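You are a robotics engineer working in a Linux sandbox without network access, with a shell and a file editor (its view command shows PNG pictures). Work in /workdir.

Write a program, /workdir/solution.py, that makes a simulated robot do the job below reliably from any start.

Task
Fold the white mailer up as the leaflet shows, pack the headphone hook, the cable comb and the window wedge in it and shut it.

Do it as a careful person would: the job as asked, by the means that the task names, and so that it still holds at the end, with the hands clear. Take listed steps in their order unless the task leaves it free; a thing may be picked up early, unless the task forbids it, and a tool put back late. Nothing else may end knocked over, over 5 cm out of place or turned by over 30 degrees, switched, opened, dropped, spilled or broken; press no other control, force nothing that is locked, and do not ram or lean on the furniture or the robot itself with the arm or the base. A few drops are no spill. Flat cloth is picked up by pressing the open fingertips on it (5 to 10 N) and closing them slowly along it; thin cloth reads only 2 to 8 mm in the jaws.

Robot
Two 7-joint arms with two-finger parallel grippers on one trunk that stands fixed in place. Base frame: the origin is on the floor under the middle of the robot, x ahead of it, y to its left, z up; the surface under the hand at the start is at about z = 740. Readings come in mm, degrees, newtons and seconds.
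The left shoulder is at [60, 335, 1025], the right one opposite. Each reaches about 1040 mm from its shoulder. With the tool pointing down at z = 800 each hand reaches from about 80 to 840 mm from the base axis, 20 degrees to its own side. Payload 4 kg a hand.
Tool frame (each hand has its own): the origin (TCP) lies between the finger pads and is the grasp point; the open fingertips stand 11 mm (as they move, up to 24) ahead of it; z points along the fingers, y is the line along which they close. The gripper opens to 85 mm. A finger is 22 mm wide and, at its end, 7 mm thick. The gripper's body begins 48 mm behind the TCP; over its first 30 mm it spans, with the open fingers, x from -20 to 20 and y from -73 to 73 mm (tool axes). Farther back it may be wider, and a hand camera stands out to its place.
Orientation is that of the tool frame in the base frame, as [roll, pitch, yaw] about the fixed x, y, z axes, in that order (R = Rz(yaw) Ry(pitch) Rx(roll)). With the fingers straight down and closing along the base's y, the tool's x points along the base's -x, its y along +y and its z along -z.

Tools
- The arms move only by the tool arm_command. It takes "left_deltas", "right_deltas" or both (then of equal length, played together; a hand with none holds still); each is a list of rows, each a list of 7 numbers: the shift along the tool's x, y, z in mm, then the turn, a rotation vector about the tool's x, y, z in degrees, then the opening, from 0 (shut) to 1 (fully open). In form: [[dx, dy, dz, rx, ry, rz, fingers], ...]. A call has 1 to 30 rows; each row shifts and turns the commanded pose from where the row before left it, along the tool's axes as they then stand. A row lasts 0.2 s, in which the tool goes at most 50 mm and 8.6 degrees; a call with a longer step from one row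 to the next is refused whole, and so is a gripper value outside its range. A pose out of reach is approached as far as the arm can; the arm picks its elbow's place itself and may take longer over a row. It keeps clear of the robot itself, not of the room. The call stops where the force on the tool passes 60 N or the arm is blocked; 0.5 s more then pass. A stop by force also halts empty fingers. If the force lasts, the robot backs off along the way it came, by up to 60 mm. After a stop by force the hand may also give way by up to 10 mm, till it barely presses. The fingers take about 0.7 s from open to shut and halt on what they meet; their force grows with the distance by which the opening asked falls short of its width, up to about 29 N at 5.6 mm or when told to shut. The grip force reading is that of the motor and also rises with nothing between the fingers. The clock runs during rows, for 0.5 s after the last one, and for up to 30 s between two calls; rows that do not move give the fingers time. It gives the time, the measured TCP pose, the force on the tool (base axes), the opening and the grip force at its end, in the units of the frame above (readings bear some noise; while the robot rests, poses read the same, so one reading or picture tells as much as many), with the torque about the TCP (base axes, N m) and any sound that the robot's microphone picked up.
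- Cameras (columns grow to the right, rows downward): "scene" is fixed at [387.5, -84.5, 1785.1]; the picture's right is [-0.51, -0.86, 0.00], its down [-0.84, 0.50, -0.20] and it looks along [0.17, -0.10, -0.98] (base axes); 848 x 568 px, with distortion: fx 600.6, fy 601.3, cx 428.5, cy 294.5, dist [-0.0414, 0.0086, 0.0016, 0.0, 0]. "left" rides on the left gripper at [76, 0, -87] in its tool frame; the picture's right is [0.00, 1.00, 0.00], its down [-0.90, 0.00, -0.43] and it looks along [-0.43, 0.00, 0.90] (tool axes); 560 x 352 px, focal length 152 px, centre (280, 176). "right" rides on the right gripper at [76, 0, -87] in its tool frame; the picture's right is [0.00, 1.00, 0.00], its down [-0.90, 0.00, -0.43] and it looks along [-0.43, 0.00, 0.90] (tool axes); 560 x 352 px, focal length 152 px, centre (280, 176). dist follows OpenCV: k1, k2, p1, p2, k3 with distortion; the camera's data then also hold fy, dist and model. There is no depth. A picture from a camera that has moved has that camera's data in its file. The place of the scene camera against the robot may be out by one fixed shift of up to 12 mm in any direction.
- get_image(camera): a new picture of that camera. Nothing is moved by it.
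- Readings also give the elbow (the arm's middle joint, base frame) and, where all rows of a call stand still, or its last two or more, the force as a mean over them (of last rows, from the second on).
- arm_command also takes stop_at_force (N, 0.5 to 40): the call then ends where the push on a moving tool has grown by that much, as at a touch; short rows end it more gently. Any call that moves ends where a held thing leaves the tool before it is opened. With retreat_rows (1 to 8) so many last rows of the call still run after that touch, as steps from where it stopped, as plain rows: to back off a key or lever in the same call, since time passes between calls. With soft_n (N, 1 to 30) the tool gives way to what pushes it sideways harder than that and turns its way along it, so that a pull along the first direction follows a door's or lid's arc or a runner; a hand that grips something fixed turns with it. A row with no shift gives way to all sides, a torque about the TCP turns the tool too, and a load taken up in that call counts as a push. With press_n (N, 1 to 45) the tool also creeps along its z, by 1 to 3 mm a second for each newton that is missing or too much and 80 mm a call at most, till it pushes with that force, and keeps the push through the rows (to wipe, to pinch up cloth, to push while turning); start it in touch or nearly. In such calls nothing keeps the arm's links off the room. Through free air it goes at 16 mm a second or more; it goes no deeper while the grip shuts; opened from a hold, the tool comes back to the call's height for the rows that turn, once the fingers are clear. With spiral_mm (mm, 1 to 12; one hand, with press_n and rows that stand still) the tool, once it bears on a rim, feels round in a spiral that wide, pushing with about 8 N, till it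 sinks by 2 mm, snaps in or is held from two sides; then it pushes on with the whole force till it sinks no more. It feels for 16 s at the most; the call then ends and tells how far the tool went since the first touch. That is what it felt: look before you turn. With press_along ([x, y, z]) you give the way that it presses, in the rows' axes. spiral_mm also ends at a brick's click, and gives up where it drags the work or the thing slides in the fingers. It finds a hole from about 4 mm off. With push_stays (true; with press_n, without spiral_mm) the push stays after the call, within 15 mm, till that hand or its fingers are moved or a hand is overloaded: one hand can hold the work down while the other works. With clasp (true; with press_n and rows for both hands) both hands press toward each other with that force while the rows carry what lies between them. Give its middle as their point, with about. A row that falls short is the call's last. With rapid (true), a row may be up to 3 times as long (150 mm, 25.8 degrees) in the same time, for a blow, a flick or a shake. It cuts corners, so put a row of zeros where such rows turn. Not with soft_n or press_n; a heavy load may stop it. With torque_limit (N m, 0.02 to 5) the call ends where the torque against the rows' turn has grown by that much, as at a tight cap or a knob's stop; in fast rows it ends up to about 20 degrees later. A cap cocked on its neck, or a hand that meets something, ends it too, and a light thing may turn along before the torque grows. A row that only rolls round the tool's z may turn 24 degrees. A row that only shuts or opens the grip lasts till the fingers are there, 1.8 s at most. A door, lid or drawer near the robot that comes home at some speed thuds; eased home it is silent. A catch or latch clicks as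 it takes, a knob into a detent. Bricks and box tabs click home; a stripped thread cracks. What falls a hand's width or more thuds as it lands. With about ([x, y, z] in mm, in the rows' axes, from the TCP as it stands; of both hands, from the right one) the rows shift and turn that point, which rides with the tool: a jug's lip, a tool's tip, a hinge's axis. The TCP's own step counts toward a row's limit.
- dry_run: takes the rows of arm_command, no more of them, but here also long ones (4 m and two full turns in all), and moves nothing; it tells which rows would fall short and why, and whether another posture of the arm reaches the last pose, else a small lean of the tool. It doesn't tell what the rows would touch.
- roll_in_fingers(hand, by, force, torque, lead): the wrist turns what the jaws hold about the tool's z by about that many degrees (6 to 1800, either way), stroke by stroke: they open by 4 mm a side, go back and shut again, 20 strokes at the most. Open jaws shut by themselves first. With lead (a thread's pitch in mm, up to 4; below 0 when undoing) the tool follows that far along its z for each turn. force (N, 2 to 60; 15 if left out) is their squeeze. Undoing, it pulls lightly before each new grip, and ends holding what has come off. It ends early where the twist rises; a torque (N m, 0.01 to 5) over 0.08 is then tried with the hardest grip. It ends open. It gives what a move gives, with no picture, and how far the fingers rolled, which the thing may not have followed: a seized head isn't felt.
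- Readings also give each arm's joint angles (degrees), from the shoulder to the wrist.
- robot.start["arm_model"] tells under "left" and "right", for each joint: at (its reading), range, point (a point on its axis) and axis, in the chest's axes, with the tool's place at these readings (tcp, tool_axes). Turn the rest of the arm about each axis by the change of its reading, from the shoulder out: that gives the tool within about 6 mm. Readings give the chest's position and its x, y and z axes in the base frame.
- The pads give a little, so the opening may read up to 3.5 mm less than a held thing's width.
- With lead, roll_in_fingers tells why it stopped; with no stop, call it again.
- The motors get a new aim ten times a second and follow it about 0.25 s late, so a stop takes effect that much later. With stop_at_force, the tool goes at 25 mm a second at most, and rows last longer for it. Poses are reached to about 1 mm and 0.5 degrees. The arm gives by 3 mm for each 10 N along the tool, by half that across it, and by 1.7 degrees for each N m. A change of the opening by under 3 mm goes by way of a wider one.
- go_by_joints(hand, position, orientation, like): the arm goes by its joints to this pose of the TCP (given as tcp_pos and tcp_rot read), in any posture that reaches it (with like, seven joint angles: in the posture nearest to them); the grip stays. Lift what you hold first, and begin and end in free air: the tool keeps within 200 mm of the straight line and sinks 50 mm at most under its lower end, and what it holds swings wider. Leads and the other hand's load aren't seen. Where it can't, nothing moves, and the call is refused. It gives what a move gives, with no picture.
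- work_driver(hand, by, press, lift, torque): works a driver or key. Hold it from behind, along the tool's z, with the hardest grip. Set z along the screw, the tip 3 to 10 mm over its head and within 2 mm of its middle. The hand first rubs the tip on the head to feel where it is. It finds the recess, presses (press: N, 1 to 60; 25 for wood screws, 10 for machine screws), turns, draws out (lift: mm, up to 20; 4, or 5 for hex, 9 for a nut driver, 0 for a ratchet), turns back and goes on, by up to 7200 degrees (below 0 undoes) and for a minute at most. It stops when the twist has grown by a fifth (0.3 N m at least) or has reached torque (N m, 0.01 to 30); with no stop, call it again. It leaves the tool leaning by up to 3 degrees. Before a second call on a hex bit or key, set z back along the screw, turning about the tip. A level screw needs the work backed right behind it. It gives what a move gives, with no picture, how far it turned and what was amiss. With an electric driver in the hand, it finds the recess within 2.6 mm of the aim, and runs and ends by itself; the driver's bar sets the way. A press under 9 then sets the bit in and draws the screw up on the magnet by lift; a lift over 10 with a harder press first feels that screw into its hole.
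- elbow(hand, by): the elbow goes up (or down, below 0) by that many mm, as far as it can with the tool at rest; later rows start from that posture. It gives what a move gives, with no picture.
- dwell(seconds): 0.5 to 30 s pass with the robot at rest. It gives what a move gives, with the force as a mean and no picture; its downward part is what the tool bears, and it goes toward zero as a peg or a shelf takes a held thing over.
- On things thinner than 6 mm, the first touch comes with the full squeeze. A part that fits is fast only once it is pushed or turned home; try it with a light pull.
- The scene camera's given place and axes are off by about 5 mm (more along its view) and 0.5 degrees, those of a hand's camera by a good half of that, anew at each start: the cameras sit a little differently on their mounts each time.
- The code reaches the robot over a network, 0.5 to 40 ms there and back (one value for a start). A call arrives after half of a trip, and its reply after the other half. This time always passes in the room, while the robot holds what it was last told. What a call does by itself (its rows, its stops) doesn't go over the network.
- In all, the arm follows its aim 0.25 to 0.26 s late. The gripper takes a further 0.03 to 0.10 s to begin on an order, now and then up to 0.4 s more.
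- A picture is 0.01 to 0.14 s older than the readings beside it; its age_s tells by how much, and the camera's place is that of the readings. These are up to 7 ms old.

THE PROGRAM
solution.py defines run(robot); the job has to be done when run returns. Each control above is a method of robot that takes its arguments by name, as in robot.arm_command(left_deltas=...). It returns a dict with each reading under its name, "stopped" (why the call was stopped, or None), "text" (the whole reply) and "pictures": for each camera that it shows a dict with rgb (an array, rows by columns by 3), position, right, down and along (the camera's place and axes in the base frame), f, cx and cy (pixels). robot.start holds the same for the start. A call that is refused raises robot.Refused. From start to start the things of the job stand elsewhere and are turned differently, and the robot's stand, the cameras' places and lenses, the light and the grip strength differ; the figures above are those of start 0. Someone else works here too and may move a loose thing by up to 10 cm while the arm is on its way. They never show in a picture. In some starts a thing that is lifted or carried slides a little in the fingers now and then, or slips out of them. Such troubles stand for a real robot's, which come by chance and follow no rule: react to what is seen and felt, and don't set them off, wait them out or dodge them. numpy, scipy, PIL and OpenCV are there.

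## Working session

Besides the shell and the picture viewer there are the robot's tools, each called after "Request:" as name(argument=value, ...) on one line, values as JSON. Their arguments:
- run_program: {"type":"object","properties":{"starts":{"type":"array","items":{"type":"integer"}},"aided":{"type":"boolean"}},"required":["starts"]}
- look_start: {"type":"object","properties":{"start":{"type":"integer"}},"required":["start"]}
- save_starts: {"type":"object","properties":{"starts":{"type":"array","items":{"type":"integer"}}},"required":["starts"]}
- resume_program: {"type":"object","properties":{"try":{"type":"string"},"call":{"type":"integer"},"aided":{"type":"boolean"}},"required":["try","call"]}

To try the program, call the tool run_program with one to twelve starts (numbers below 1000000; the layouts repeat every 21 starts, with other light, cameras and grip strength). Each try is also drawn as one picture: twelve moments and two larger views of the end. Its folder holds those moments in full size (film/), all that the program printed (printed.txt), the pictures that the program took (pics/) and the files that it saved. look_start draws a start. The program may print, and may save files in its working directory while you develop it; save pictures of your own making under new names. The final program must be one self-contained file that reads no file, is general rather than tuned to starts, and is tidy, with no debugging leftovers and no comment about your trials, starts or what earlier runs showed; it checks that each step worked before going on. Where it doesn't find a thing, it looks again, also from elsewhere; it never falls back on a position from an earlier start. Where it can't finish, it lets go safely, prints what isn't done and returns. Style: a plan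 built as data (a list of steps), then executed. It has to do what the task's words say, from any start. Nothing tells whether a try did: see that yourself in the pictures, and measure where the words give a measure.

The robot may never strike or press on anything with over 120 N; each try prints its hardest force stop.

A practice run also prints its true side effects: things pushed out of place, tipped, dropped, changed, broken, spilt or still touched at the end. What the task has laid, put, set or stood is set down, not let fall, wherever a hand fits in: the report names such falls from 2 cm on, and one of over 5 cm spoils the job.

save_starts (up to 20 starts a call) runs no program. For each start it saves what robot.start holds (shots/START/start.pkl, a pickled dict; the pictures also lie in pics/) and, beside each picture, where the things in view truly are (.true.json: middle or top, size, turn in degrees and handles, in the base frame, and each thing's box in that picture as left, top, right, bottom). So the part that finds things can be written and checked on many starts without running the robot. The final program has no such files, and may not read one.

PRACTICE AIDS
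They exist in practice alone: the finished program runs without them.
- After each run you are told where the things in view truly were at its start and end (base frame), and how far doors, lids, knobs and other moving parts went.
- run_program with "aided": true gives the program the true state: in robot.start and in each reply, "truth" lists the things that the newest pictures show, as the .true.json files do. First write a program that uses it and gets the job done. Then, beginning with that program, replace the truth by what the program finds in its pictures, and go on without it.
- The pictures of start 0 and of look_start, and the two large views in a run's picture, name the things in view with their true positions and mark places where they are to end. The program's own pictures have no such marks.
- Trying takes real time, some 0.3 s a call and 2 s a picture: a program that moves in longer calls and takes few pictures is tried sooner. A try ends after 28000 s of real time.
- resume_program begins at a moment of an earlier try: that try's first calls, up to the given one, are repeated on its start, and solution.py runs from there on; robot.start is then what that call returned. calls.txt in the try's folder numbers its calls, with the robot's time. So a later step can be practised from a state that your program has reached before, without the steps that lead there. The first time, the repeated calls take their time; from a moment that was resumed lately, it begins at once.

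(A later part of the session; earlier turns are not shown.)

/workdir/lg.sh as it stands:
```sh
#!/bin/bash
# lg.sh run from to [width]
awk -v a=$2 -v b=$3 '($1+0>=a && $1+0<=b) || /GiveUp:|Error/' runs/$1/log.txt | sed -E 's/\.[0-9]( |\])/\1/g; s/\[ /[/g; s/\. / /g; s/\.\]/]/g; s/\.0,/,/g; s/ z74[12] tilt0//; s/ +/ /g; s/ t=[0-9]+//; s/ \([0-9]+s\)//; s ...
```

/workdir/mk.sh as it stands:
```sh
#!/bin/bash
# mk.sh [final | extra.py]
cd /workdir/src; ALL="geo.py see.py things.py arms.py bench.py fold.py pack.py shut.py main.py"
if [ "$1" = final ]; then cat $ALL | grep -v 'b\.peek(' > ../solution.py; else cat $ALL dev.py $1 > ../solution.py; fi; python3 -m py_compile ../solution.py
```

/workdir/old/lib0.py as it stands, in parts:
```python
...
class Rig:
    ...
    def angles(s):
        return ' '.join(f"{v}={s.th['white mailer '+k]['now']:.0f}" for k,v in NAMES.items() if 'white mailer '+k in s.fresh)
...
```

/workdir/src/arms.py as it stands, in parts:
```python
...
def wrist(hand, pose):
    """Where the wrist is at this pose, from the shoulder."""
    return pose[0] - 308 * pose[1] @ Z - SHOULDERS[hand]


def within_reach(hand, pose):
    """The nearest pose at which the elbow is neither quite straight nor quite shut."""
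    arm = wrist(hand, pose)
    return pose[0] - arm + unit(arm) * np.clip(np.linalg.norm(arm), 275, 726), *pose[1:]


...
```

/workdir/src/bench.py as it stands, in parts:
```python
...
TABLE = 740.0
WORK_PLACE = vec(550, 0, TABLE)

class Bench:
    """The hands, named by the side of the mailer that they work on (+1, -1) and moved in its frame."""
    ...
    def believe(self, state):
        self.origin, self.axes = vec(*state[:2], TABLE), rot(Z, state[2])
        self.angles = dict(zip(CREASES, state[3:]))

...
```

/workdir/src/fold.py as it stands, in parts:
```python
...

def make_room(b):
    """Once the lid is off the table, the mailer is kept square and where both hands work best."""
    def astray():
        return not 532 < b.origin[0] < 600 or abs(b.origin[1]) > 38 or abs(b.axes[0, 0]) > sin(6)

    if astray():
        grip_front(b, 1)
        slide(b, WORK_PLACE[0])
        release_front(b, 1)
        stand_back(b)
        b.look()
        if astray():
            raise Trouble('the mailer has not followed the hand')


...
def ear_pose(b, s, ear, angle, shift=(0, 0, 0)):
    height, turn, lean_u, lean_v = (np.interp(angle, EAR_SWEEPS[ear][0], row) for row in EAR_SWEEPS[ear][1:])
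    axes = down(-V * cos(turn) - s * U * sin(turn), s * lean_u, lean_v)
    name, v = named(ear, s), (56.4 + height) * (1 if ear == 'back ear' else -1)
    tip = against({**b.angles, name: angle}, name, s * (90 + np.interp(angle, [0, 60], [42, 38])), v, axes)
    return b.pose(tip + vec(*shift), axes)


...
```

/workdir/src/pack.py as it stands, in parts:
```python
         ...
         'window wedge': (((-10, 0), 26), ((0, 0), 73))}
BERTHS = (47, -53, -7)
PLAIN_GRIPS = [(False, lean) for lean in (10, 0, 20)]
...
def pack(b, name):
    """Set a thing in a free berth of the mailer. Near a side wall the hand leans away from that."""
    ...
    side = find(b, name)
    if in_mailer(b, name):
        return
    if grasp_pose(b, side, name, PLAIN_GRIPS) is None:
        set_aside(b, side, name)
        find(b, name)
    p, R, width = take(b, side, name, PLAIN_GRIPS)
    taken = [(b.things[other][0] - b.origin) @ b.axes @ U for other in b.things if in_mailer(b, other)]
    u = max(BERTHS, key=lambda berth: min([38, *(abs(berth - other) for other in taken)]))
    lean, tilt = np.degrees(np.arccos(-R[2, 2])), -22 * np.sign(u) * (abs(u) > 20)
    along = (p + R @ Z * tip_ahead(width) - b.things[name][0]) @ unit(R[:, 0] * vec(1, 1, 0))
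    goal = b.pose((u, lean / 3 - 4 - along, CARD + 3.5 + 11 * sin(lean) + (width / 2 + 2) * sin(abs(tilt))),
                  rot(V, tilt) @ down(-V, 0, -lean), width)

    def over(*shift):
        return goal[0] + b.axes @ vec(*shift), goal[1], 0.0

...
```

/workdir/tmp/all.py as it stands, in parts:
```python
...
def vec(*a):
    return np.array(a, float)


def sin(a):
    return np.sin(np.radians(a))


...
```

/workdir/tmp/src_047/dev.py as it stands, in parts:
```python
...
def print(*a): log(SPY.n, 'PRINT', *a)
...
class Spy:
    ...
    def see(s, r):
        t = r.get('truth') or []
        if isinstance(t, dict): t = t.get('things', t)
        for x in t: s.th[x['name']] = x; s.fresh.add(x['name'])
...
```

```bash
cd /workdir; ./lg.sh 048_start4 160 210 200 | grep -E "LOOK|fold_ears|PRINT"; cat src/fake.py | head -70; grep -l "out of reach" runs/*/log.txt | tail -5;  grep -h "out of reach" runs/04[5-8]*/log.txt | cut -c1-330 | tail
```

```text
161 LOOK fold_back F=86? B=89? beR=-15 wR=11 beL=-15? | [537 8 -84] q0.53 err[-0 0 -0]
167 LOOK spread_walls F=70 B=70 wR=11? | [538 9 -85] q0.74 err[-0 0 -0]
168 fold_ears |+ [126 107 17] e[-76 187 -163] F[0 0 0] g0
169 fold_ears |+ [57 42 27] e[-74 -76 15] F[-0 -0 0] g0
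170 fold_ears |+ [58 43 27] e[0 0 -0] F[0 -0 1 ] g0 |- [-44 1 6] e[0 -1 5] F[-0 -2 15] g82
171 fold_ears |+ [105 29 33 ] e[52 -9 1] F[0 -0 -1 ] g0
172 fold_ears |+ [148 30 68] e[43 0 35] F[0 0 0] g0
173 fold_ears |+ [133 -92 19] e[-22 -127 -44] F[-0 -0 -0] g0
174 fold_ears |+ [57 -40 30] e[-76 61 14] F[-0 0 0] g0
175 fold_ears |+ [58 -40 30 ] e[-0 0 -0] F[-0 -0 -0] g0 |- [-44 2 6] e[0 -1 5] F[-1 -2 14] g82
176 fold_ears |+ [103 -30 34] e[46 5 2] F[0 -0 -0] g0
177 fold_ears |+ [148 -30 70] e[44 -0 36] F[0 0 0] g0
178 fold_ears |+ [168 -29 140] e[19 0 70] F[-0 0 0] g0
179 fold_ears |- [-43 3 22] e[0 -0 22] F[0 1 3] g80 stopped in row 3 (left hand): the held thing left the tool; the commanded pose is now the measured one
180 fold_ears |- [-63 -33 110] e[-19 -36 87] F[-0 -1 -1] g80
184 LOOK fold_ears F=68? B=69? feR=92 beR=88 wR=11 | [538 9 -85] q0.67 err[-0 0 -0]
190 LOOK spread_walls F=68 B=66 wR=11 | [540 9 -85] q0.69 err[0 0 0]
191 fold_ears |- [-125 105 15] e[75 189 -165] F[0 -0 0] g0
192 fold_ears |- [-57 45 28] e[74 -73 18] F[-0 -1 1] g0
193 fold_ears |+ [44 4 6] e[-0 -1 5] F[2 -2 15] g83 |- [-57 45 28] e[-0 0 -0 ] F[-1 -0 0] g0
194 fold_ears |- [-105 31 34] e[-52 -10 2] F[-0 -0 0] g0
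195 fold_ears |- [-149 31 69] e[-44 -0 34] F[0 -1 -0] g0
196 fold_ears |- [-123 -53 15] e[32 -90 -49] F[0 1 0] g0
197 fold_ears |- [-58 -42 30] e[65 20 18] F[0 -0 -0] g0
198 fold_ears |+ [43 3 6] e[-1 -2 5] F[0 -2 15] g83 |- [-58 -42 31 ] e[-0 -0 0] F[0 -0 0] g0
199 fold_ears |- [-103 -30 35] e[-46 6 2] F[0 -0 -0] g0
200 fold_ears |- [-148 -30 70] e[-45 1 35 ] F[0 0 -1] g0
201 fold_ears |- [-167 -30 141] e[-19 0 70] F[-0 0 0] g0
202 fold_ears |+ [43 4 17] e[-0 -1 17] F[-1 1 3] g80 stopped in row 3 (right hand): the held thing left the tool; the commanded pose is now the measured one
203 fold_ears |+ [65 -31 111] e[21 -35 94] F[0 -0 0 ] g80
207 LOOK fold_ears F=63? B=67? wR=10 beL=86 | [535 11 -82] q0.71 err[-0 -0 -0]
207 PRINT fold the left ears in: the front ear L panel stands at only -0 degrees
"""offline stand-in: runs solution.py's motions on the arm model; reports reach, joint margins, hand/arm clearance"""
import sys,json,pickle,importlib.util,os,copy
os.environ['OMP_NUM_THREADS']='1'; os.environ['OPENBLAS_NUM_THREADS']='1'
from kin import *
import coll
from scipy.spatial import cKDTree
import types
src=''.join(open('/workdir/src/'+f).read() for f in 'geo.py see.py things.py arms.py bench.py fold.py pack.py shut.py main.py'.split())
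open('/workdir/tmp/all.py','w').write(src)
sol=types.ModuleType('sol'); exec(compile(src,'/workdir/tmp/all.py','exec'),sol.__dict__)
def segd(a,b,c,d):
    P=np.linspace(a,b,12); Q=np.linspace(c,d,12); return np.linalg.norm(P[:,None]-Q[None],axis=-1).min()
def stack():
    f=sys._getframe(1); o=[]
    while f.f_back:
        if f.f_code.co_filename.endswith('all.py') and f.f_code.co_name not in('move','travel','push','hold_down','approach','run','carry_out','stand_back','<lambda>'): o.append(f)
        f=f.f_back
    return o
class Fake:
    Refused=sol.Trouble
    def __init__(s,i,hands=False):
        s.start=pickle.load(open(f'/workdir/shots/{i}/start.pkl','rb')); s.k={h:Kin(s.start,h) for h in sol.HANDS}; s.th={}
        for c in ['scene','left','right']:
            for t in json.load(open(f'/workdir/shots/{i}/pics/000_{c}.true.json'))['things']: s.th[t['name']]=t
        s.c={h:list(s.k[h].fk(s.k[h].q)[:2])+[85.] for h in s.k}; s.t=0; s.rep={}; s.hands=hands; s.held=None; s.out=[]
        s.things={n:(sol.vec(*s.th[n]['centre']),sol.rot(sol.Z,s.th[n]['yaw']-10.5*('wedge' in n))) for n in sol.GRIPS}
        s.start.update(s.reply())
    def reply(s,stopped=None,text=''):
        r=dict(stopped=stopped,text=stopped or text,time_s=s.t)
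        for h,(p,R,g) in s.c.items():
            r.update({h+'_tcp_pos':list(p),h+'_tcp_rot':list(Rot.from_matrix(R).as_euler('xyz',degrees=True)),h+'_gripper_width':max(g,26 if s.held and s.held[0]==h else 3),h+'_contact_force':[0,0,0],h+'_joint angles':list(s.k[h].q),h+'_grasp_force':0,h+'_elbow':list(s.k[h].fk(s.k[h].q)[2][3]),h+'_torque':[0,0,0]})
        return r
    def note(s,key,val,info=''):
        f=stack()[0]; d=s.rep.setdefault(f.f_code.co_name,{})
        if key not in d or val<d[key][0]: d[key]=(val,f'{info}@{f.f_lineno}')
    def arm_command(s,**kw):
        rows={h:kw[h+'_deltas'] for h in s.k if kw.get(h+'_deltas')}; n=len(next(iter(rows.values()))); stop=None; fn=stack()[0].f_code.co_name
        if kw.get('stop_at_force',9)<=4: n=max(1,int(n*(.85 if fn=='set_down' else .55))); stop='stopped in row: as much'
        for i in range(n):
            for h in rows:
                r=rows[h][i]; p,R,g=s.c[h]; p=p+R@r[:3]; R=R@Rot.from_rotvec(r[3:6],degrees=True).as_matrix(); s.c[h]=[p,R,r[6]*85]
                assert np.linalg.norm(r[:3])<=50 and np.linalg.norm(r[3:6])<=8.6 and -1e-9<=r[6]<=1+1e-9,(fn,r)
                e=s.k[h].go(p,R); m=s.k[h].margin()
                s.note('short',-(e[0]+e[1]*3),h[0]); s.note('joint',m.min(),f'{h[0]}{m.argmin()+1}')
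                if fn=='take' and r[6]==0 and not s.held:
                    nm=min(s.things,key=lambda k:np.linalg.norm(s.things[k][0]-p)); s.held=(h,nm,R.T@(s.things[nm][0]-p),R.T@s.things[nm][1])
                if s.held and s.held[0]==h and r[6]>.2:
                    ax=R@s.held[3]; s.things[s.held[1]]=(p+R@s.held[2],sol.rot(sol.Z,np.degrees(np.arctan2(ax[1,0],ax[0,0])))); s.out.append(f'{s.held[1].split()[1]}>{s.things[s.held[1]][0][:2].round()}'); s.held=None
            if i%3==0 or i==n-1:
                PL,PR=[s.k[h].fk(s.k[h].q)[2] for h in ('left','right')]
                s.note('arms',min(segd(PL[a],PL[a+2],PR[b],PR[b+2]) for a in (1,3) for b in (1,3))-100)
                s.note('low',min(PL[3,2],PL[5,2],PR[3,2],PR[5,2])-740-50)
        s.t+=n*.2+.5
        return s.reply(stop,'click click' if kw.get('press_n')==35 else '')
    def dry_run(s,**kw):
        (key,rows),=kw.items(); h=key[:-7]; k=copy.deepcopy(s.k[h]); p,R,g=s.c[h]
        for r in rows:
            n=int(max(np.linalg.norm(r[:3])/50,np.linalg.norm(r[3:6])/9))+1; p0,R0=p,R
            for f in np.arange(1,n+1)/n:
                p=p0+R0@r[:3]*f; R=R0@Rot.from_rotvec(np.array(r[3:6])*f,degrees=True).as_matrix(); e=k.go(p,R)
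                if e[0]+3*e[1]>2: return dict(text='fall short')
        return dict(text='')
    def elbow(s,hand,by):
        k=s.k[hand]; z=k.fk(k.q)[2][3,2]+by
        for i in range(60):
            x,Q,P,A=k.fk(k.q)
            if P[3,2]>z or k.margin().min()<3: break
            J=np.vstack([np.cross(A,x-P).T/300,A.T]); n=np.linalg.svd(J)[2][-1]; n*=np.sign(k.fk(k.q+n)[2][3,2]-P[3,2]); k.q=k.q+2*n; k.go(*s.c[hand][:2])
        return s.reply()
    def dwell(s,seconds): s.t+=seconds; return s.reply()
runs/046_start9/log.txt
runs/047_start10/log.txt
runs/047_start17/log.txt
runs/047_start5/log.txt
runs/047_start8/log.txt
137 fold_back t=166 |+ [159.7 -5.4 10.5] e[ -53.4 73.8 -175.2] F[ 0.3 -1.4 12.3] g86 |- [-88.1 118.1 102.5] e[113.3 200.5 -77. ] F[-0.2 0.6 0.3] g0 left hand out of reach, approached as far as the arm can: row 1 (row 1: joint 4 at its end (1 is at the shoulder); short by 12.0 mm and 0.0 degrees)
137 PRINT fold the back wall up: a pose is out of reach
141 draw_out t=172 |- [-99.9 118.1 110.4] e[ 45.8 -9.9 -31.1] F[ 0.8 -0.2 -0.6] g28 left hand out of reach, approached as far as the arm can: row 3 (row 3: joint 4 at its end (1 is at the shoulder); short by 12.0 mm and 0.0 degrees)
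141 PRINT clearing the hands: a pose is out of reach
39 stand_back t=26 |+ [-56.6 -49.8 140.4] e[-274.8 27.4 -28.6] F[ 0.2 0.9 -0.3] g0 |- [ 22.3 96.2 173.4] e[240.3 173.1 4.3] F[ 0.4 0. -0.2] g0 right hand out of reach, approached as far as the arm can: row 12 (row 12: joint 4 at its end (1 is at the shoulder); short by 11.0 mm and 4.0 degrees)
39 PRINT clearing the hands: a pose is out of reach
247 fold_back t=262 |+ [155.2 -7. 9.8] e[ -57.9 72.1 -176. ] F[-1.5 0.2 12.8] g86 |- [-87.8 116.7 103.4] e[113.6 199. -76.3] F[ 0. -0.3 0.2] g0 left hand out of reach, approached as far as the arm can: row 1 (row 1: joint 4 at its end (1 is at the shoulder); short by 13.0 mm and 0.0 degrees)
247 PRINT fold the back wall up: a pose is out of reach
251 draw_out t=267 |- [-93.5 116.2 106.8] e[ 52. -10. -35.1] F[-0.3 -0.7 -1.1] g28 left hand out of reach, approached as far as the arm can: row 3 (row 3: joint 4 at its end (1 is at the shoulder); short by 19.0 mm and 0.0 degrees)
251 PRINT clearing the hands: a pose is out of reach
```

```bash
cd /workdir; ./lg.sh 048_start13 495 566 230
```

```text
495 leave_wall |+ [214 -77 167] e[116 -73 113] F[-0 -0 0] g0
498 LOOK fold_wing B=87? T=60 tR=91/85 iR=90/94 wR=99 beL=84/90 wL=98 | [556 7 -89] q0.39 err[0 -0 -0]
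498 STEP shut the lid
499 press_wall |+ [134 -15 108] e[-61 65 -63] F[1 -0 0] g0 |- [-215 -74 169] e[8 -17 -0] F[-0 0 0 ] g0
500 press_wall |+ [87 -5 71] e[-47 9 -38 ] F[-0 0 -0] g0
501 press_wall |+ [86 -4 68] e[-0 0 -3] F[3 -3 22 ] g0
502 press_wall |+ [86 -4 68] e[-1 -1 8] F[-0 -0 22 ] g0
505 LOOK press_wall B=87 T=60 tR=91/85 iR=90/94 wR=99 wL=98 | [556 7 -89] q0.38 err[0 -0 -0]
506 shut_lid |- [-88 30 225] e[132 107 43] F[0 -0 0] g85
507 shut_lid |- [-28 32 146] e[60 2 -79] F[-1 -0 0] g85
508 shut_lid |- [-27 -59 127] e[0 -88 -18] F[-1 1 1 ] g85
509 shut_lid |- [-26 -45 126 ] e[1 15 8] F[0 -0 3 ] g54
511 PEEK lid half down F=89 B=91 L=49 T=61 tL=89 iL=90 wL=98 oR=90 tR=85 iR=94 wR=99 | err[2 -1 -1]
512 shut_lid |- [-27 -22 104] e[0 12 -20] F[0 -3 3 ] g42
514 PEEK tuck in F=89 L=49 T=116 tL=89 iL=90 wL=98 oR=90 tR=85 iR=94 wR=99 | err[2 -1 -1]
515 shut_lid |- [-28 -28 82] e[-0 -12 -22] F[-1 -3 3] g42
517 PEEK entered F=89 L=65 T=116 tL=89 iL=90 wL=98 oR=90 tR=85 iR=94 wR=99 | err[1 -1 -1]
518 leave_wall |+ [213 -77 167] e[114 -73 113] F[-0 -0 0 ] g0
519 shut_lid |- [-26 -43 89] e[1 -4 8] F[-1 -0 2] g62
520 shut_lid |- [-25 -43 71] e[2 1 -15] F[-0 3 12] g65
521 shut_lid |+ [213 -77 167] e[-0 -0 -0] F[-0 0 -0] g0 |- [-25 -43 71 ] e[2 4 8] F[0 4 11] g65
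523 PEEK down F=89 B=91 L=81 T=97 oL=90 tL=89 iL=90 wL=98 tR=85 iR=94 wR=100 | err[-2 -0 -0]
524 shut_lid |- [-215 -75 172] e[-193 -29 114] F[-0 -0 -0] g0
525 shut_lid |+ [176 48 35] e[-25 129 -139] F[0 -0 -0] g0 |- [-176 50 37] e[26 129 -140] F[0 0 0] g0
528 LOOK shut_lid B=91 L=80 T=90/98 tR=91/85 iR=90/94 wR=99 wL=98 | [559 6 -88] q0.43 err[0 -1 0]
529 stand_back |+ [216 -74 171] e[29 -123 143] F[-1 0 1] g0 |- [-214 -75 170] e[-25 -127 142] F[0 -0 -0] g0
529 PRINT shut the lid: the lid panel stands at only 80 degrees
530 draw_out |+ [242 -93 274] e[26 -19 103 ] F[-1 0 1] g22 |- [-242 -94 273] e[-28 -19 103] F[0 -1 -0] g22
531 rise |+ [242 -93 274] e[0 -0 0 ] F[0 0 0] g22 |- [-242 -94 275] e[0 0 1] F[-0 -0 -0] g22
532 stand_back |+ [215 -75 170] e[-26 18 -104] F[-0 0 0] g0 |- [-214 -74 169] e[28 19 -105] F[-0 1 -0] g0
535 LOOK carry_out B=91 L=81 T=88/98 tR=91/85 iR=90/94 wR=99 wL=98 | [559 6 -89 ] q0.49 err[0 -1 -0 ]
536 press_wall |+ [134 -14 109] e[-71 60 -65] F[0 -0 -0] g0 |- [-215 -74 170] e[-0 1 0] F[-0 -0 -0] g0
537 press_wall |+ [87 -4 72] e[-47 10 -37] F[-1 -0 -0] g0
538 press_wall |+ [85 -5 68] e[-1 -0 -4] F[2 -4 21] g0
539 press_wall |+ [86 -5 68] e[-1 -2 8] F[0 1 21] g0
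542 LOOK press_wall B=91 L=81 T=89/98 tR=91/85 iR=90/94 wR=99 wL=98 | [559 6 -88] q0.52 err[0 -2 0]
543 shut_lid |- [-88 -40 200] e[133 37 18] F[-0 -0 -0] g85
544 shut_lid |- [-28 -39 122] e[59 0 -78] F[-0 -0 -0] g85
545 shut_lid |- [-27 -59 127] e[0 -18 6] F[-0 -0 0] g85
546 shut_lid |- [-27 -45 125] e[0 15 8] F[0 0 -0] g54
548 PEEK lid half down F=89 B=91 L=81 T=98 oL=90 tL=89 iL=90 oR=90 tR=85 iR=94 wR=99 | err[0 -2 0]
549 shut_lid |- [-28 -20 102] e[-0 13 -22] F[0 0 -0] g42
551 PEEK tuck in F=89 B=91 L=80 T=98 oL=90 tL=89 iL=90 oR=90 tR=85 iR=94 wR=99 | err[0 -2 0]
552 shut_lid |- [-27 -28 80] e[0 -12 -24] F[-0 -0 1] g42
554 PEEK entered F=89 B=91 L=90 T=90 oL=90 tL=89 iL=90 oR=90 tR=85 iR=94 wR=99 | err[0 -2 0]
555 leave_wall |+ [215 -76 166] e[117 -70 112] F[-0 0 0] g0
556 shut_lid |- [-27 -42 85] e[0 -4 5] F[-0 1 0] g62
557 shut_lid |- [-27 -47 60] e[0 -2 -26 ] F[0 0 3] g63
558 shut_lid |+ [215 -76 166] e[-0 0 0] F[-0 -0 0 ] g0 |- [-27 -48 60] e[0 0 -1] F[-0 -0 2] g63
560 PEEK down F=89 B=91 L=91 T=88 oL=90 tL=89 iL=90 oR=90 tR=85 iR=94 wR=99 | err[1 -2 0]
561 shut_lid |- [-213 -74 170] e[-192 -28 112] F[0 -0 0] g0
562 shut_lid |+ [175 48 35] e[-28 128 -138] F[0 -0 0] g0 |- [-176 51 34] e[26 130 -142] F[0 0 -0] g0
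565 LOOK shut_lid B=91 L=90 tR=91/85 iR=90/94 wR=99 oL=85/90 wL=98? | [558 5 -88] q0.38 err[0 -2 0]
566 stand_back |+ [214 -73 170] e[26 -127 142] F[-0 0 -0] g0 |- [-215 -75 171] e[-27 -131 144 ] F[1 -0 0] g0
566 DONE
```

```bash
cd /workdir; for s in 13 10 17 4; do echo == $s; grep -E "FIND" runs/048_start$s/log.txt | tail -9 | cut -c1-170; grep -E "LOOK pack" runs/048_start$s/log.txt | tail -1 | cut -c1-200; done; ls runs/048_start13 | grep -v pkl; ls runs/048_start13/film
```

```text
== 13
369 FIND headphone hook [ 671.9 -390.5  748. ] -90 up1 true [672.0, -389.0, 748.0] -90.0 0
374 FIND headphone hook [ 672.3 -389.8  748. ] -89 up1 true [672.0, -389.0, 748.0] -90.0 0
391 FIND headphone hook [566.1 -39.2 748. ] 0 up1 true [564.0, -38.0, 751.0] -1.0 0
394 FIND cable comb [683.9 389.6 748. ] -0 up-1 true [686.0, 389.0, 748.0] -180.0 0
399 FIND cable comb [685.4 389.1 748. ] 180 up1 true [686.0, 389.0, 748.0] -180.0 0
416 FIND cable comb [568.5  69.9 748. ] 1 up-1 true [566.0, 69.0, 751.0] 179.0 0
419 FIND window wedge [ 552.1 -433.1  748. ] 180 up-1 true [550.0, -438.0, 748.0] -170.0 0
424 FIND window wedge [ 550.2 -430.9  748. ] 179 up1 true [550.0, -438.0, 748.0] -170.0 0
441 FIND window wedge [564.8  20.3 748. ] 178 up1 true [564.0, 14.0, 751.0] -171.0 0
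438 LOOK pack B=86? L=-4? tR=91/86 wR=10 | [566.   13.4 -90.8] q0.47 err[ 0.  -0.6  0.2] z741 tilt0 (1132s)
== 10
351 FIND headphone hook [573.8 -63.  748. ] -2 up1 true [572.0, -63.0, 751.0] 0.0 0
354 FIND cable comb [679.1 389.7 748. ] -3 up1 true [680.0, 390.0, 748.0] 0.0 0
359 FIND cable comb [680.2 389.3 748. ] 180 up-1 true [680.0, 390.0, 748.0] 0.0 0
373 FIND cable comb [765.7 365.5 748. ] 3 up1 true [766.0, 366.0, 748.0] 4.0 0
378 FIND cable comb [766.6 365.6 748. ] 4 up-1 true [766.0, 366.0, 748.0] 4.0 0
395 FIND cable comb [573.   41.7 748. ] 2 up1 true [571.0, 42.0, 751.0] 1.0 0
398 FIND window wedge [ 632.3 -470.4  748. ] -0 up1 true [633.0, -463.0, 748.0] 10.0 0
403 FIND window wedge [ 633.3 -469.4  748. ] -1 up1 true [633.0, -463.0, 748.0] 10.0 0
420 FIND window wedge [574.9  -5.4 748. ] 1 up1 true [570.0, 2.0, 751.0] 11.0 0
417 LOOK pack B=89? L=-3 wR=10 beL=85/90 iL=90/86 | [571.5 -13.2 -89.5] q0.48 err[ 0.5 -0.2 -0.5] z741 tilt0 (1095s)
== 17
354 FIND headphone hook [ 632.5 -394.7  748. ] -96 up1 true [632.0, -395.0, 748.0] -97.0 0
359 FIND headphone hook [ 632.7 -394.9  748. ] -96 up1 true [632.0, -395.0, 748.0] -97.0 0
376 FIND headphone hook [559.7 -55.6 748. ] 0 up1 true [559.0, -56.0, 751.0] 1.0 0
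379 FIND cable comb [620.5 390.4 748. ] -1 up1 true [621.0, 390.0, 748.0] 0.0 0
384 FIND cable comb [620.8 389.4 748. ] 1 up1 true [621.0, 390.0, 748.0] 0.0 0
401 FIND cable comb [559.5  49.5 748. ] 2 up1 true [558.0, 49.0, 751.0] 1.0 0
404 FIND window wedge [ 686.  -510.4  748. ] 89 up1 true [680.0, -510.0, 748.0] 99.0 0
409 FIND window wedge [ 686.  -510.7  748. ] 88 up1 true [680.0, -510.0, 748.0] 99.0 0
426 FIND window wedge [556.6   3.2 748. ] -179 up1 true [557.0, -5.0, 751.0] -169.0 0
423 LOOK pack B=86? L=-3? beR=85/90 tR=91/85 iR=90/95 wR=9 | [558.9  -7.  -89. ] q0.44 err[ 0.9  0.  -0. ] z741 tilt0 (1122s)
== 4
368 FIND headphone hook [ 679.8 -391.4  748. ] -89 up1 true [679.0, -391.0, 748.0] -90.0 0
373 FIND headphone hook [ 678.9 -391.5  748. ] -90 up1 true [679.0, -391.0, 748.0] -90.0 0
390 FIND headphone hook [572.6 -46.9 748. ] -0 up1 true [571.0, -46.0, 751.0] 1.0 0
393 FIND cable comb [618. 387. 753.] 180 up0 true [621.0, 389.0, 748.0] 0.0 0
398 FIND cable comb [620.8 389.  748. ] 180 up-1 true [621.0, 389.0, 748.0] 0.0 0
415 FIND cable comb [573.8  61.  748. ] 1 up1 true [572.0, 61.0, 751.0] 0.0 0
418 FIND window wedge [ 567.9 -388.8  748. ] 2 up1 true [568.0, -382.0, 748.0] 10.0 0
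423 FIND window wedge [ 567.9 -388.5  748. ] 0 up1 true [568.0, -382.0, 748.0] 10.0 0
440 FIND window wedge [576.7  14.9 748. ] -0 up1 true [573.0, 21.0, 751.0] 10.0 0
437 LOOK pack B=89? L=-4 wR=9 | [572.8   6.  -90.2] q0.48 err[-0.2 -0.  -0.2] z741 tilt0 (1137s)
calls.txt
film
film.png
log.txt
pics
printed.txt
solution.py
00_0s.png
01_47s.png
02_115s.png
03_198s.png
04_293s.png
05_376s.png
06_479s.png
07_502s.png
08_562s.png
09_588s.png
10_654s.png
11_703s.png
```

```bash
cd /workdir; ./lg.sh 048_start10 354 385 260; echo; ./lg.sh 048_start13 72 104 260
```

```text
354 FIND cable comb [679 389 748 ] -3 up1 true [680, 390, 748] 0 0
357 take |- [-402 91 117] e[-181 166 -56] F[0 -0 -0] g60
358 take |- [-403 103 54] e[-0 11 -63] F[-0 -0 -0] g60
359 FIND cable comb [680 389 748 ] 180 up-1 true [680, 390, 748] 0 0
361 take |- [-401 106 39] e[1 3 -14] F[-0 -0 1] g60
362 take |- [-401 111 9] e[0 4 -30] F[0 -0 0] g60
363 take |- [-401 112 5] e[0 -0 0] F[0 -0 0] g0
364 take |- [-401 112 27] e[0 -0 22] F[0 -0 -1] g0
364 PRINT pack the cable comb: the cable comb is not in the fingers
365 draw_out |+ [243 -93 273] e[29 -18 104] F[0 -0 0] g22 |- [-401 93 135] e[0 -19 107] F[-0 -0 -0] g22
366 rise |+ [243 -93 274] e[0 0 0] F[0 -0 -0] g22 |- [-401 93 137] e[0 0 1] F[0 -0 0] g22
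367 stand_back |+ [214 -74 170] e[-29 18 -104 ] F[-0 0 0] g0 |- [-215 -75 170 ] e[179 -168 32] F[0 0 -0] g0
370 LOOK carry_out B=89? L=-3 wR=10 iL=90/86 | [571 -13 -89] q0.60 err[0 -0 -0]
373 FIND cable comb [765 365 748 ] 3 up1 true [766, 366, 748] 4 0
376 take |- [-376 180 117] e[-154 256 -56] F[0 -0 -0] g60
377 take |- [-375 191 55] e[0 12 -62] F[-0 0 1] g60
378 FIND cable comb [766 365 748 ] 4 up-1 true [766, 366, 748] 4 0
380 take |- [-376 192 39] e[-0 3 -15] F[0 -1 -0] g60
381 take |- [-375 197 9] e[0 4 -29] F[0 0 0] g60
382 take |- [-375 198 5] e[1 -0 -0] F[0 -0 0] g26
383 take |- [-375 197 26] e[1 -1 21] F[0 0 -1] g26
384 pack |- [-220 -27 36] e[156 -225 8] F[-0 0 -0] g26
385 pack |- [-52 -1 35] e[177 25 -2] F[-0 0 0 ] g26

72 FIND window wedge [568 -163 748 ] -171 up1 true [570, -171, 748] -160 0
73 clear_away |- [-253 -129 191 ] e[125 -200 64] F[0 0 0] g85
75 take |+ [175 145 119] e[-198 70 -62] F[0 0 0] g60
76 take |+ [174 145 54] e[-1 -0 -64] F[-0 -0 0] g60
77 FIND window wedge [568 -165 748 ] -171 up1 true [570, -171, 748] -160 0
79 take |+ [177 146 38] e[1 0 -14] F[-0 -0 0 ] g60
80 take |+ [176 145 7] e[-0 -0 -30] F[0 -0 0] g60
81 take |+ [176 145 3] e[-0 -0 -0] F[-0 0 -0] g26
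82 take |+ [176 146 25 ] e[-1 -0 21] F[-0 1 0] g26
84 set_aside |+ [428 209 23] e[251 63 -2] F[1 -0 -1 ] g0 stopped in row 9 (right hand): the held thing left the tool; the commanded pose is now the measured one
85 set_aside |+ [434 212 26] e[5 2 3] F[0 -0 0] g0
85 PRINT get the window wedge out of the way: the window wedge is not in the fingers
86 draw_out |+ [434 210 135] e[0 -1 108] F[0 -0 -0] g22 |- [-253 -130 302] e[0 -0 111] F[-0 -0 -0] g85
87 rise |+ [434 210 136 ] e[-0 0 0] F[0 0 -0] g22 |- [-252 -130 302] e[0 -0 0] F[-0 -0 -0] g85
88 stand_back |+ [212 -72 172 ] e[-216 -286 34] F[0 0 -0] g0 |- [-216 -74 168] e[30 52 -121] F[0 0 -0] g0
91 LOOK carry_out | [494 50 -108] q0.86 err[-0 0 -0]
94 FIND window wedge [564 -325 748 ] 180 up1 true [565, -332, 748] -170 0
95 clear_away |- [-253 -129 190] e[-31 -51 8] F[-0 0 -0] g85
97 take |+ [332 196 118] e[111 274 -56 ] F[-0 0 -0] g60
98 take |+ [332 194 52] e[-0 -0 -66 ] F[0 0 -0] g60
99 FIND window wedge [565 -325 748 ] 180 up1 true [565, -332, 748] -170 0
101 take |+ [332 193 38] e[-0 0 -14] F[0 -0 0] g60
102 take |+ [331 194 7] e[0 0 -30] F[-0 1 0] g60
103 take |+ [331 194 2] e[0 0 -0] F[-0 -0 0] g26
104 take |+ [332 193 25] e[1 -0 21] F[0 0 -0] g26
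```

```bash
cd /workdir/src; cat kin.py; cat t4.py | head -30; python3 - <<'E'
import pickle,numpy as np
s=pickle.load(open('/workdir/shots/0/start.pkl','rb'))
for j in s['arm_model']['left']['joints'] if 'joints' in s['arm_model']['left'] else s['arm_model']['left'].items(): print(j)
E
```

```text
"""offline arm model: follows tool poses with least joint motion and reports joint margins"""
from geo import *
import pickle
class Kin:
    def __init__(s,start,hand):
        m=start['arm_model'][hand]; s.at=np.array(m['at']); s.rng=np.array(m['range']); c=vec(0,0,1024.8)
        s.pt=np.array(m['point'])+c; s.ax=np.array(m['axis']); s.tcp=np.array(m['tcp'])+c; s.R=np.array(m['tool_axes']).T; s.q=s.at.copy()
    def fk(s,q):
        R=np.eye(3); t=np.zeros(3); P=[];A=[]
        for i in range(7):
            P.append(R@s.pt[i]+t); A.append(R@s.ax[i]); T=rot(s.ax[i],q[i]-s.at[i]); t=t+R@(s.pt[i]-T@s.pt[i]); R=R@T
        return R@s.tcp+t,R@s.R,np.array(P),np.array(A)
    def go(s,p,R,it=12):
        for _ in range(it):
            x,Q,P,A=s.fk(s.q); e=np.r_[(p-x)/300,Rot.from_matrix(R@Q.T).as_rotvec()]
            if np.abs(e).max()<5e-4: break
            J=np.vstack([np.cross(A,x-P).T/300,A.T]); mid=s.rng.mean(1); half=np.diff(s.rng)[:,0]/2
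            near=np.clip((np.abs(s.q-mid)-(half-15))/15,0,1)*np.sign(s.q-mid)
            Ji=J.T@np.linalg.inv(J@J.T+1e-4*np.eye(6)); dq=Ji@e-(np.eye(7)-Ji@J)@near*0.03
            dq*=min(1,0.2/np.abs(dq).max()); s.q=np.clip(s.q+np.degrees(dq),*s.rng.T)
        x,Q,P,A=s.fk(s.q); s.P=P
        return np.linalg.norm(p-x),np.degrees(Rot.from_matrix(R@Q.T).magnitude())
    def margin(s):
        m=np.minimum(s.q-s.rng[:,0],s.rng[:,1]-s.q); m[3]=min(m[3],(s.q[3]-15)); return m
if __name__=='__main__':
    st=pickle.load(open('../shots/9/start.pkl','rb')); d=pickle.load(open('../runs/017_start9/look020.pkl','rb'))['reply']
    for h in ('left','right'):
        k=Kin(st,h); x,Q,P,A=k.fk(np.array(d[h+'_joint angles'])); print(x,d[h+'_tcp_pos'],Rot.from_matrix(Q).as_euler('xyz',degrees=True),d[h+'_tcp_rot'])
        p0,R0=k.fk(k.q)[:2]; p1=np.array(d[h+'_tcp_pos']); R1=Rot.from_euler('xyz',d[h+'_tcp_rot'],degrees=True).as_matrix()
        rv=Rot.from_matrix(R0.T@R1).as_rotvec()
        if h=='left': rv=rv*(1 if True else -1)
        for f in np.linspace(0,1,30): e=k.go(p0+f*(p1-p0),R0@Rot.from_rotvec(f*rv).as_matrix())
        print(e,k.q.round(0),d[h+'_joint angles'])
import types,coll
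from geo import *
src=''.join(open('/workdir/src/'+f).read() for f in 'geo.py see.py things.py arms.py bench.py fold.py pack.py shut.py main.py'.split())
sol=types.ModuleType('sol'); exec(src,sol.__dict__)
np.set_printoptions(precision=0,suppress=True)
class B:
    angles={}
    def pose(s,tip,axes,gap=0,at=(0,0,0)): return vec(*tip),axes,gap
b=B()
hold=(vec(-30,5,3),down(-V,-25,-12),0)
print('holder',coll.clear({'front':78,'back':92,'lid':8},*hold,lim=25))
for a in (20,32,45,60,75,92):
    p=sol.under_lid(b,a,6); P,L=coll.hand(*p)
    w=next(w for w in range(-20,90,2) if all(coll.panel_dist(P[P[:,0]>88],'wing R',placements({'back':a,'lid':6,'wing R':x})).min()>0.8 for x in (w,w+4,w+8)))
    print(a,p[0],'wing',w,coll.clear({'front':78,'back':a,'lid':6,'wing R':w},*p,other=hold,lim=14))
hold=(vec(-160,-4,10),down(U,-48,0),85)
for a in (29,40,60,80,100,110,120,130,140,150,154):
    L=np.interp(a,[40,60,105,140],[0,10,10,0]); p=sol.behind_tuck(b,a,L)
    print(a,p[0],coll.clear({'front':78,'back':a,'lid':L,'wing R':0,'back ear R':-28*(a>140)},*p,other=hold,lim=18))
for sh in ((130,-20,40),(70,0,20),(0,0,0)):
    for B_ in (36,46,72): p=sol.behind_tuck(b,B_-7,0,sh); print(B_,sh,coll.clear({'back':B_},*p,lim=15))
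b.angles={'back':88,'front':90,'outer R':90,'top R':90,'inner R':90}
for t in (0,40,80,114):
    l=-4-np.interp(t,[50,114],[0,11]); p=sol.on_tuck(b,1,l,t); print(t,p[0],coll.clear({**b.angles,'lid':l,'tuck':t,'wing R':15},*p,lim=25))
p=sol.on_tuck(b,1,-4,0,56); print(coll.clear({**b.angles,'lid':-4,'wing R':15},*p,lim=25))
('at', [-1.4, 33.11, -40.55, 75.7, 21.24, 78.73, 141.45])
('range', [[-175.0, 175.0], [-126.0, 126.0], [-175.0, 175.0], [2.0, 145.0], [-175.0, 175.0], [-117.0, 117.0], [-175.0, 175.0]])
('point', [[60.0, 330.0, -128.4], [59.9, 335.4, 0.0], [174.6, 344.5, 176.2], [286.2, 342.4, 354.7], [442.6, 210.0, 316.2], [523.7, 145.1, 295.6], [523.7, 145.0, 128.1]])
('axis', [[0.0, 0.0, -1.0], [-0.0244, 0.9997, 0.0], [0.5461, 0.0133, 0.8376], [0.5258, 0.7729, -0.3551], [0.7668, -0.6114, -0.1953], [0.6235, 0.7818, 0.0001], [0.0002, 0.0, -1.0]])
('slides', [False, False, False, False, False, False, False])
('tcp', [523.7, 145.0, -13.9])
('tool_axes', [[-1.0, 0.0003, -0.0002], [0.0003, 1.0, 0.0], [0.0002, 0.0, -1.0]])
```

```bash
cd /workdir/src; cat > t5.py <<'E'
import types
from geo import *
src=''.join(open('/workdir/src/'+f).read() for f in 'geo.py see.py things.py arms.py bench.py fold.py pack.py shut.py main.py'.split())
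sol=types.ModuleType('sol'); exec(src,sol.__dict__)
np.set_printoptions(precision=0,suppress=True)
b=sol.Bench.__new__(sol.Bench)
for x,y,yaw in ((537,-5,-85),(532,0,-90),(540,0,-90),(550,0,-90),(550,30,-90),(550,15,-86),(560,0,-90),(560,15,-84)):
    b.believe(np.r_[x,y,yaw,np.zeros(len(sol.CREASES))]); b.angles.update(front=67,back=67)
    s=-1; o=[]
    for ear,back in (('front ear',-1),):
        for a,sh in ((0,(s*75,back*10,60)),(0,(s*30,back*16,5)),(0,(0,back*14,0)),(0,(0,0,0)),(30,(0,0,0)),(60,(0,0,0)),(110,(0,0,0))):
            o.append(np.linalg.norm(sol.wrist('left',sol.ear_pose(b,s,ear,a,sh))))
    print(x,y,yaw,np.array(o))
E
python3 t5.py; for r in /workdir/runs/048*; do grep -E "LOOK (slide|make_room|lift_back|fold_back|fold_ears|lean_side|close_side)" $r/log.txt | sed -E 's/^([0-9]+) LOOK ([a-z_]+).*\| (\[[^]]*\]).*/\1 \2 \3/' | tr '\n' ';' | tr -s ' '; echo; done
```

```text
537 -5 -85 [228. 223. 233. 246. 283. 322. 387.]
532 0 -90 [259. 245. 249. 263. 301. 339. 402.]
540 0 -90 [267. 253. 257. 271. 309. 347. 409.]
550 0 -90 [276. 263. 267. 281. 319. 357. 419.]
550 30 -90 [283. 265. 265. 279. 318. 355. 415.]
550 15 -86 [251. 240. 246. 260. 298. 336. 400.]
560 0 -90 [286. 273. 277. 291. 329. 367. 429.]
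560 15 -84 [247. 239. 247. 261. 299. 337. 402.]
108 slide [476.8 -15.9 -90. ];121 lift_back [482.7 -9. -86.7];130 lift_back [483.1 -8. -83.8];146 fold_back [483.6 -8. -83.8];153 slide [549.7 -8.1 -89.9];158 make_room [551.8 -8. -89.6];181 fold_ears [555.6 -7. -90.6];204 fold_ears [557.2 -7.3 -90.7];210 slide [557.7 -8.2 -90.6];229 lean_side [558.1 -7.7 -91.1];235 slide [557.6 -7.3 -90.9];291 close_side [558.2 -10.5 -91.6];326 close_side [571.5 -13.2 -89.5];
146 slide [469.4 13.9 -89.9];159 lift_back [475.5 20.9 -86.9];168 lift_back [475.8 21.9 -84.2];183 fold_back [475.6 21.7 -84.3];190 slide [550.4 14.7 -90. ];195 make_room [549.6 14.2 -89.9];218 fold_ears [552.8 14.7 -91.3];241 fold_ears [554.1 14.5 -91.4];247 slide [554.9 13.6 -91.3];266 lean_side [555.4 14.3 -91.5];272 slide [556.4 15.2 -91.3];331 close_side [558. 13.7 -91.3];366 close_side [565.4 13.4 -90.8];
107 slide [530. -16.9 -90.4];120 lift_back [535. -8.2 -86.7];129 lift_back [536.1 -6.4 -84.4];145 fold_back [535.6 -6.6 -84.4];168 fold_ears [537. -5.5 -85.3];191 fold_ears [532.5 -3.8 -81.7];204 slide [548.3 -6.2 -89.6];209 make_room [548.5 -6.3 -89.6];227 fold_ears [548.6 -6.3 -89.6];233 slide [549.2 -7.8 -89.8];252 lean_side [550.2 -7.2 -89.8];258 slide [550.3 -6.9 -89.9];316 close_side [551.7 -5.9 -89.9];351 close_side [558.8 -6.1 -89.2];
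124 slide [530.4 -0.3 -89.8];137 lift_back [536.6 7.2 -86.9];146 lift_back [536.8 8.3 -84.2];161 fold_back [537. 8. -84.1];184 fold_ears [538.9 9.3 -85.4];207 fold_ears [535.6 11.3 -82.4];220 slide [548.8 9.7 -89.6];225 make_room [549.4 9.9 -89.5];243 fold_ears [550.2 9.6 -89.3];249 slide [549.2 7.5 -89.4];268 lean_side [550.6 6.3 -90. ];274 slide [549.6 5.5 -90.2];330 close_side [550.5 5.7 -90.3];365 close_side [572.9 5.7 -90.2];
```

```bash
cd /workdir; cp -r src tmp/src_048
cd src; python3 - <<'E'
import re
def sub(f,a,b):
    s=open(f).read(); assert s.count(a)==1,(f,a,s.count(a)); open(f,'w').write(s.replace(a,b))
sub('arms.py','np.linalg.norm(arm), 275, 726','np.linalg.norm(arm), 257, 726')
sub('bench.py','vec(550, 0, TABLE)','vec(556, 0, TABLE)')
sub('fold.py','''def make_room(b):
    """Once the lid is off the table, the mailer is kept square and where both hands work best."""
    def astray():
        return not 532 < b.origin[0] < 600 or abs(b.origin[1]) > 38 or abs(b.axes[0, 0]) > sin(6)
''','''def make_room(b, nearest=520):
    """Once the lid is off the table, the mailer is kept square and where both hands work best."""
    def astray():
        skew = abs(b.axes[0, 0])
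        return not nearest + 130 * skew < b.origin[0] < 600 or abs(b.origin[1]) > 38 or skew > sin(6)
''')
sub('fold.py','''    make_room(b)
    spread_walls''','''    make_room(b, 546)
    spread_walls''')
sub('pack.py','BERTHS = (47, -53, -7)','BERTHS = (41, -49, -7)')
sub('pack.py','min([38, *(abs','min([34, *(abs')
E
sed -n 70,108p fake.py; C=1 timeout 550 python3 -u fake.py 8 0 2>&1 | cut -c1-220
```

```text
    def dwell(s,seconds): s.t+=seconds; return s.reply()
    def go_by_joints(s,hand,position,orientation,like):
        k=s.k[hand]; k.q=np.array(like,float); R=Rot.from_euler('xyz',orientation,degrees=True).as_matrix(); k.go(np.array(position),R,60); s.c[hand][:2]=np.array(position),R; return s.reply()
def look(b,changes=()):
    b.angles.update({k:v for k,v in dict(changes).items() if np.ndim(v)==0}); return 0
def fit_blank(b,*a):
    m=b.robot.th['white mailer']; b.believe(np.r_[m['centre'][:2],m['yaw'],np.zeros(16)])
sol.Bench.look=look; sol.Bench.peek=lambda *a:None; sol.Bench.views=lambda b,c=():[b.robot]; sol.fit_blank=fit_blank
sol.find_thing=lambda v,name,near:v[0].things[name]; sol.Eyes.try_places=lambda e,v,st,*a:st
_move=sol.Bench.move
def move(b,paths,**o):
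    f=b.robot
    if f.hands:
        fr=stack()[0]
        rows=b.arms.cut_into_rows({b.hands[k]:v for k,v in paths.items()},15); best=(99,''); pl=sol.placements(b.angles); hb=(99,''); n=len(next(iter(rows.values())))
        for i in range(n):
            C={}
            for h in sol.HANDS:
                p,R,g=rows[h][i] if h in rows else b.arms.aim[h]
                P,L=coll.hand(b.axes.T@(p+R[:,2]*tip_ahead(g)-b.origin),b.axes.T@R,g); C[h]=P,L=P[::2],L[::2]
                if h in rows and (o.get('free') or o.get('stop_at_force')==8 or fr.f_code.co_name=='pack') and i>=min(2,n-1):
                    for nm in sol.PANELS:
                        d=coll.panel_dist(P[P[:,2]<250],nm,pl) if (P[:,2]<250).any() else np.array([99]); j=d.argmin()
                        if d[j]<best[0]: best=(d[j],f'{h[0]}:{L[P[:,2]<250][j]}/{nm} {i}/{n}')
            d,j=cKDTree(C['left'][0]).query(C['right'][0],distance_upper_bound=40); k=d.argmin()
            if d[k]<hb[0]: hb=(d[k],f"{C['left'][1][j[k]]}-{C['right'][1][k]} {i}/{n}")
        if best[0]<3 or hb[0]<18: print(f'   {fr.f_code.co_name}@{fr.f_lineno}',f'card {best[0]:.0f} {best[1]}' if best[0]<3 else '',f'HANDS {hb[0]:.0f} {hb[1]}' if hb[0]<18 else '')
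    return _move(b,paths,**o)
sol.Bench.move=move
def one(i):
    f=Fake(i,hands=i==9 and 'C' in os.environ); sol.print=lambda *a:f.out.append(' '.join(map(str,a))[:70]) if 'is folded' not in a[0] else 0; sol.run(f); o=f'{i} t={f.t:.0f} '
    lim=dict(short=-1,joint=4,arms=20,hands=25,low=40)
    for fn,d in f.rep.items():
        x=[f'{k}={v:.0f}({w})' for k,(v,w) in d.items() if v<lim[k]]
        if x: o+=f' [{fn}: '+' '.join(x)+']'
    return o+' '+' '.join(f.out[:-3] if len(f.out)<7 else f.out).replace('.','')
if __name__=='__main__':
    from multiprocessing import Pool
    for o in Pool(2).imap(one,[int(a) for a in sys.argv[1:]] or range(21)): print(o,flush=True)
8 t=569  [lift_front: joint=4(r4@806)] [fold_front: joint=4(r4@849)] [roll_side: joint=3(r7@1139)] [press_wall: joint=0(l7@1379)] [fold_wing: joint=0(r7@1431)] hook>[ 554 -390] comb>[560 390] wedge>[ 670 -390]
0 t=524  [roll_side: joint=0(r7@1139)] [press_wall: joint=0(l7@1379)] [fold_wing: joint=0(r7@1433)] comb>[620 390] wedge>[ 682 -390]
```

```bash
cd /workdir; ./mk.sh
```

```text
(no output)
```

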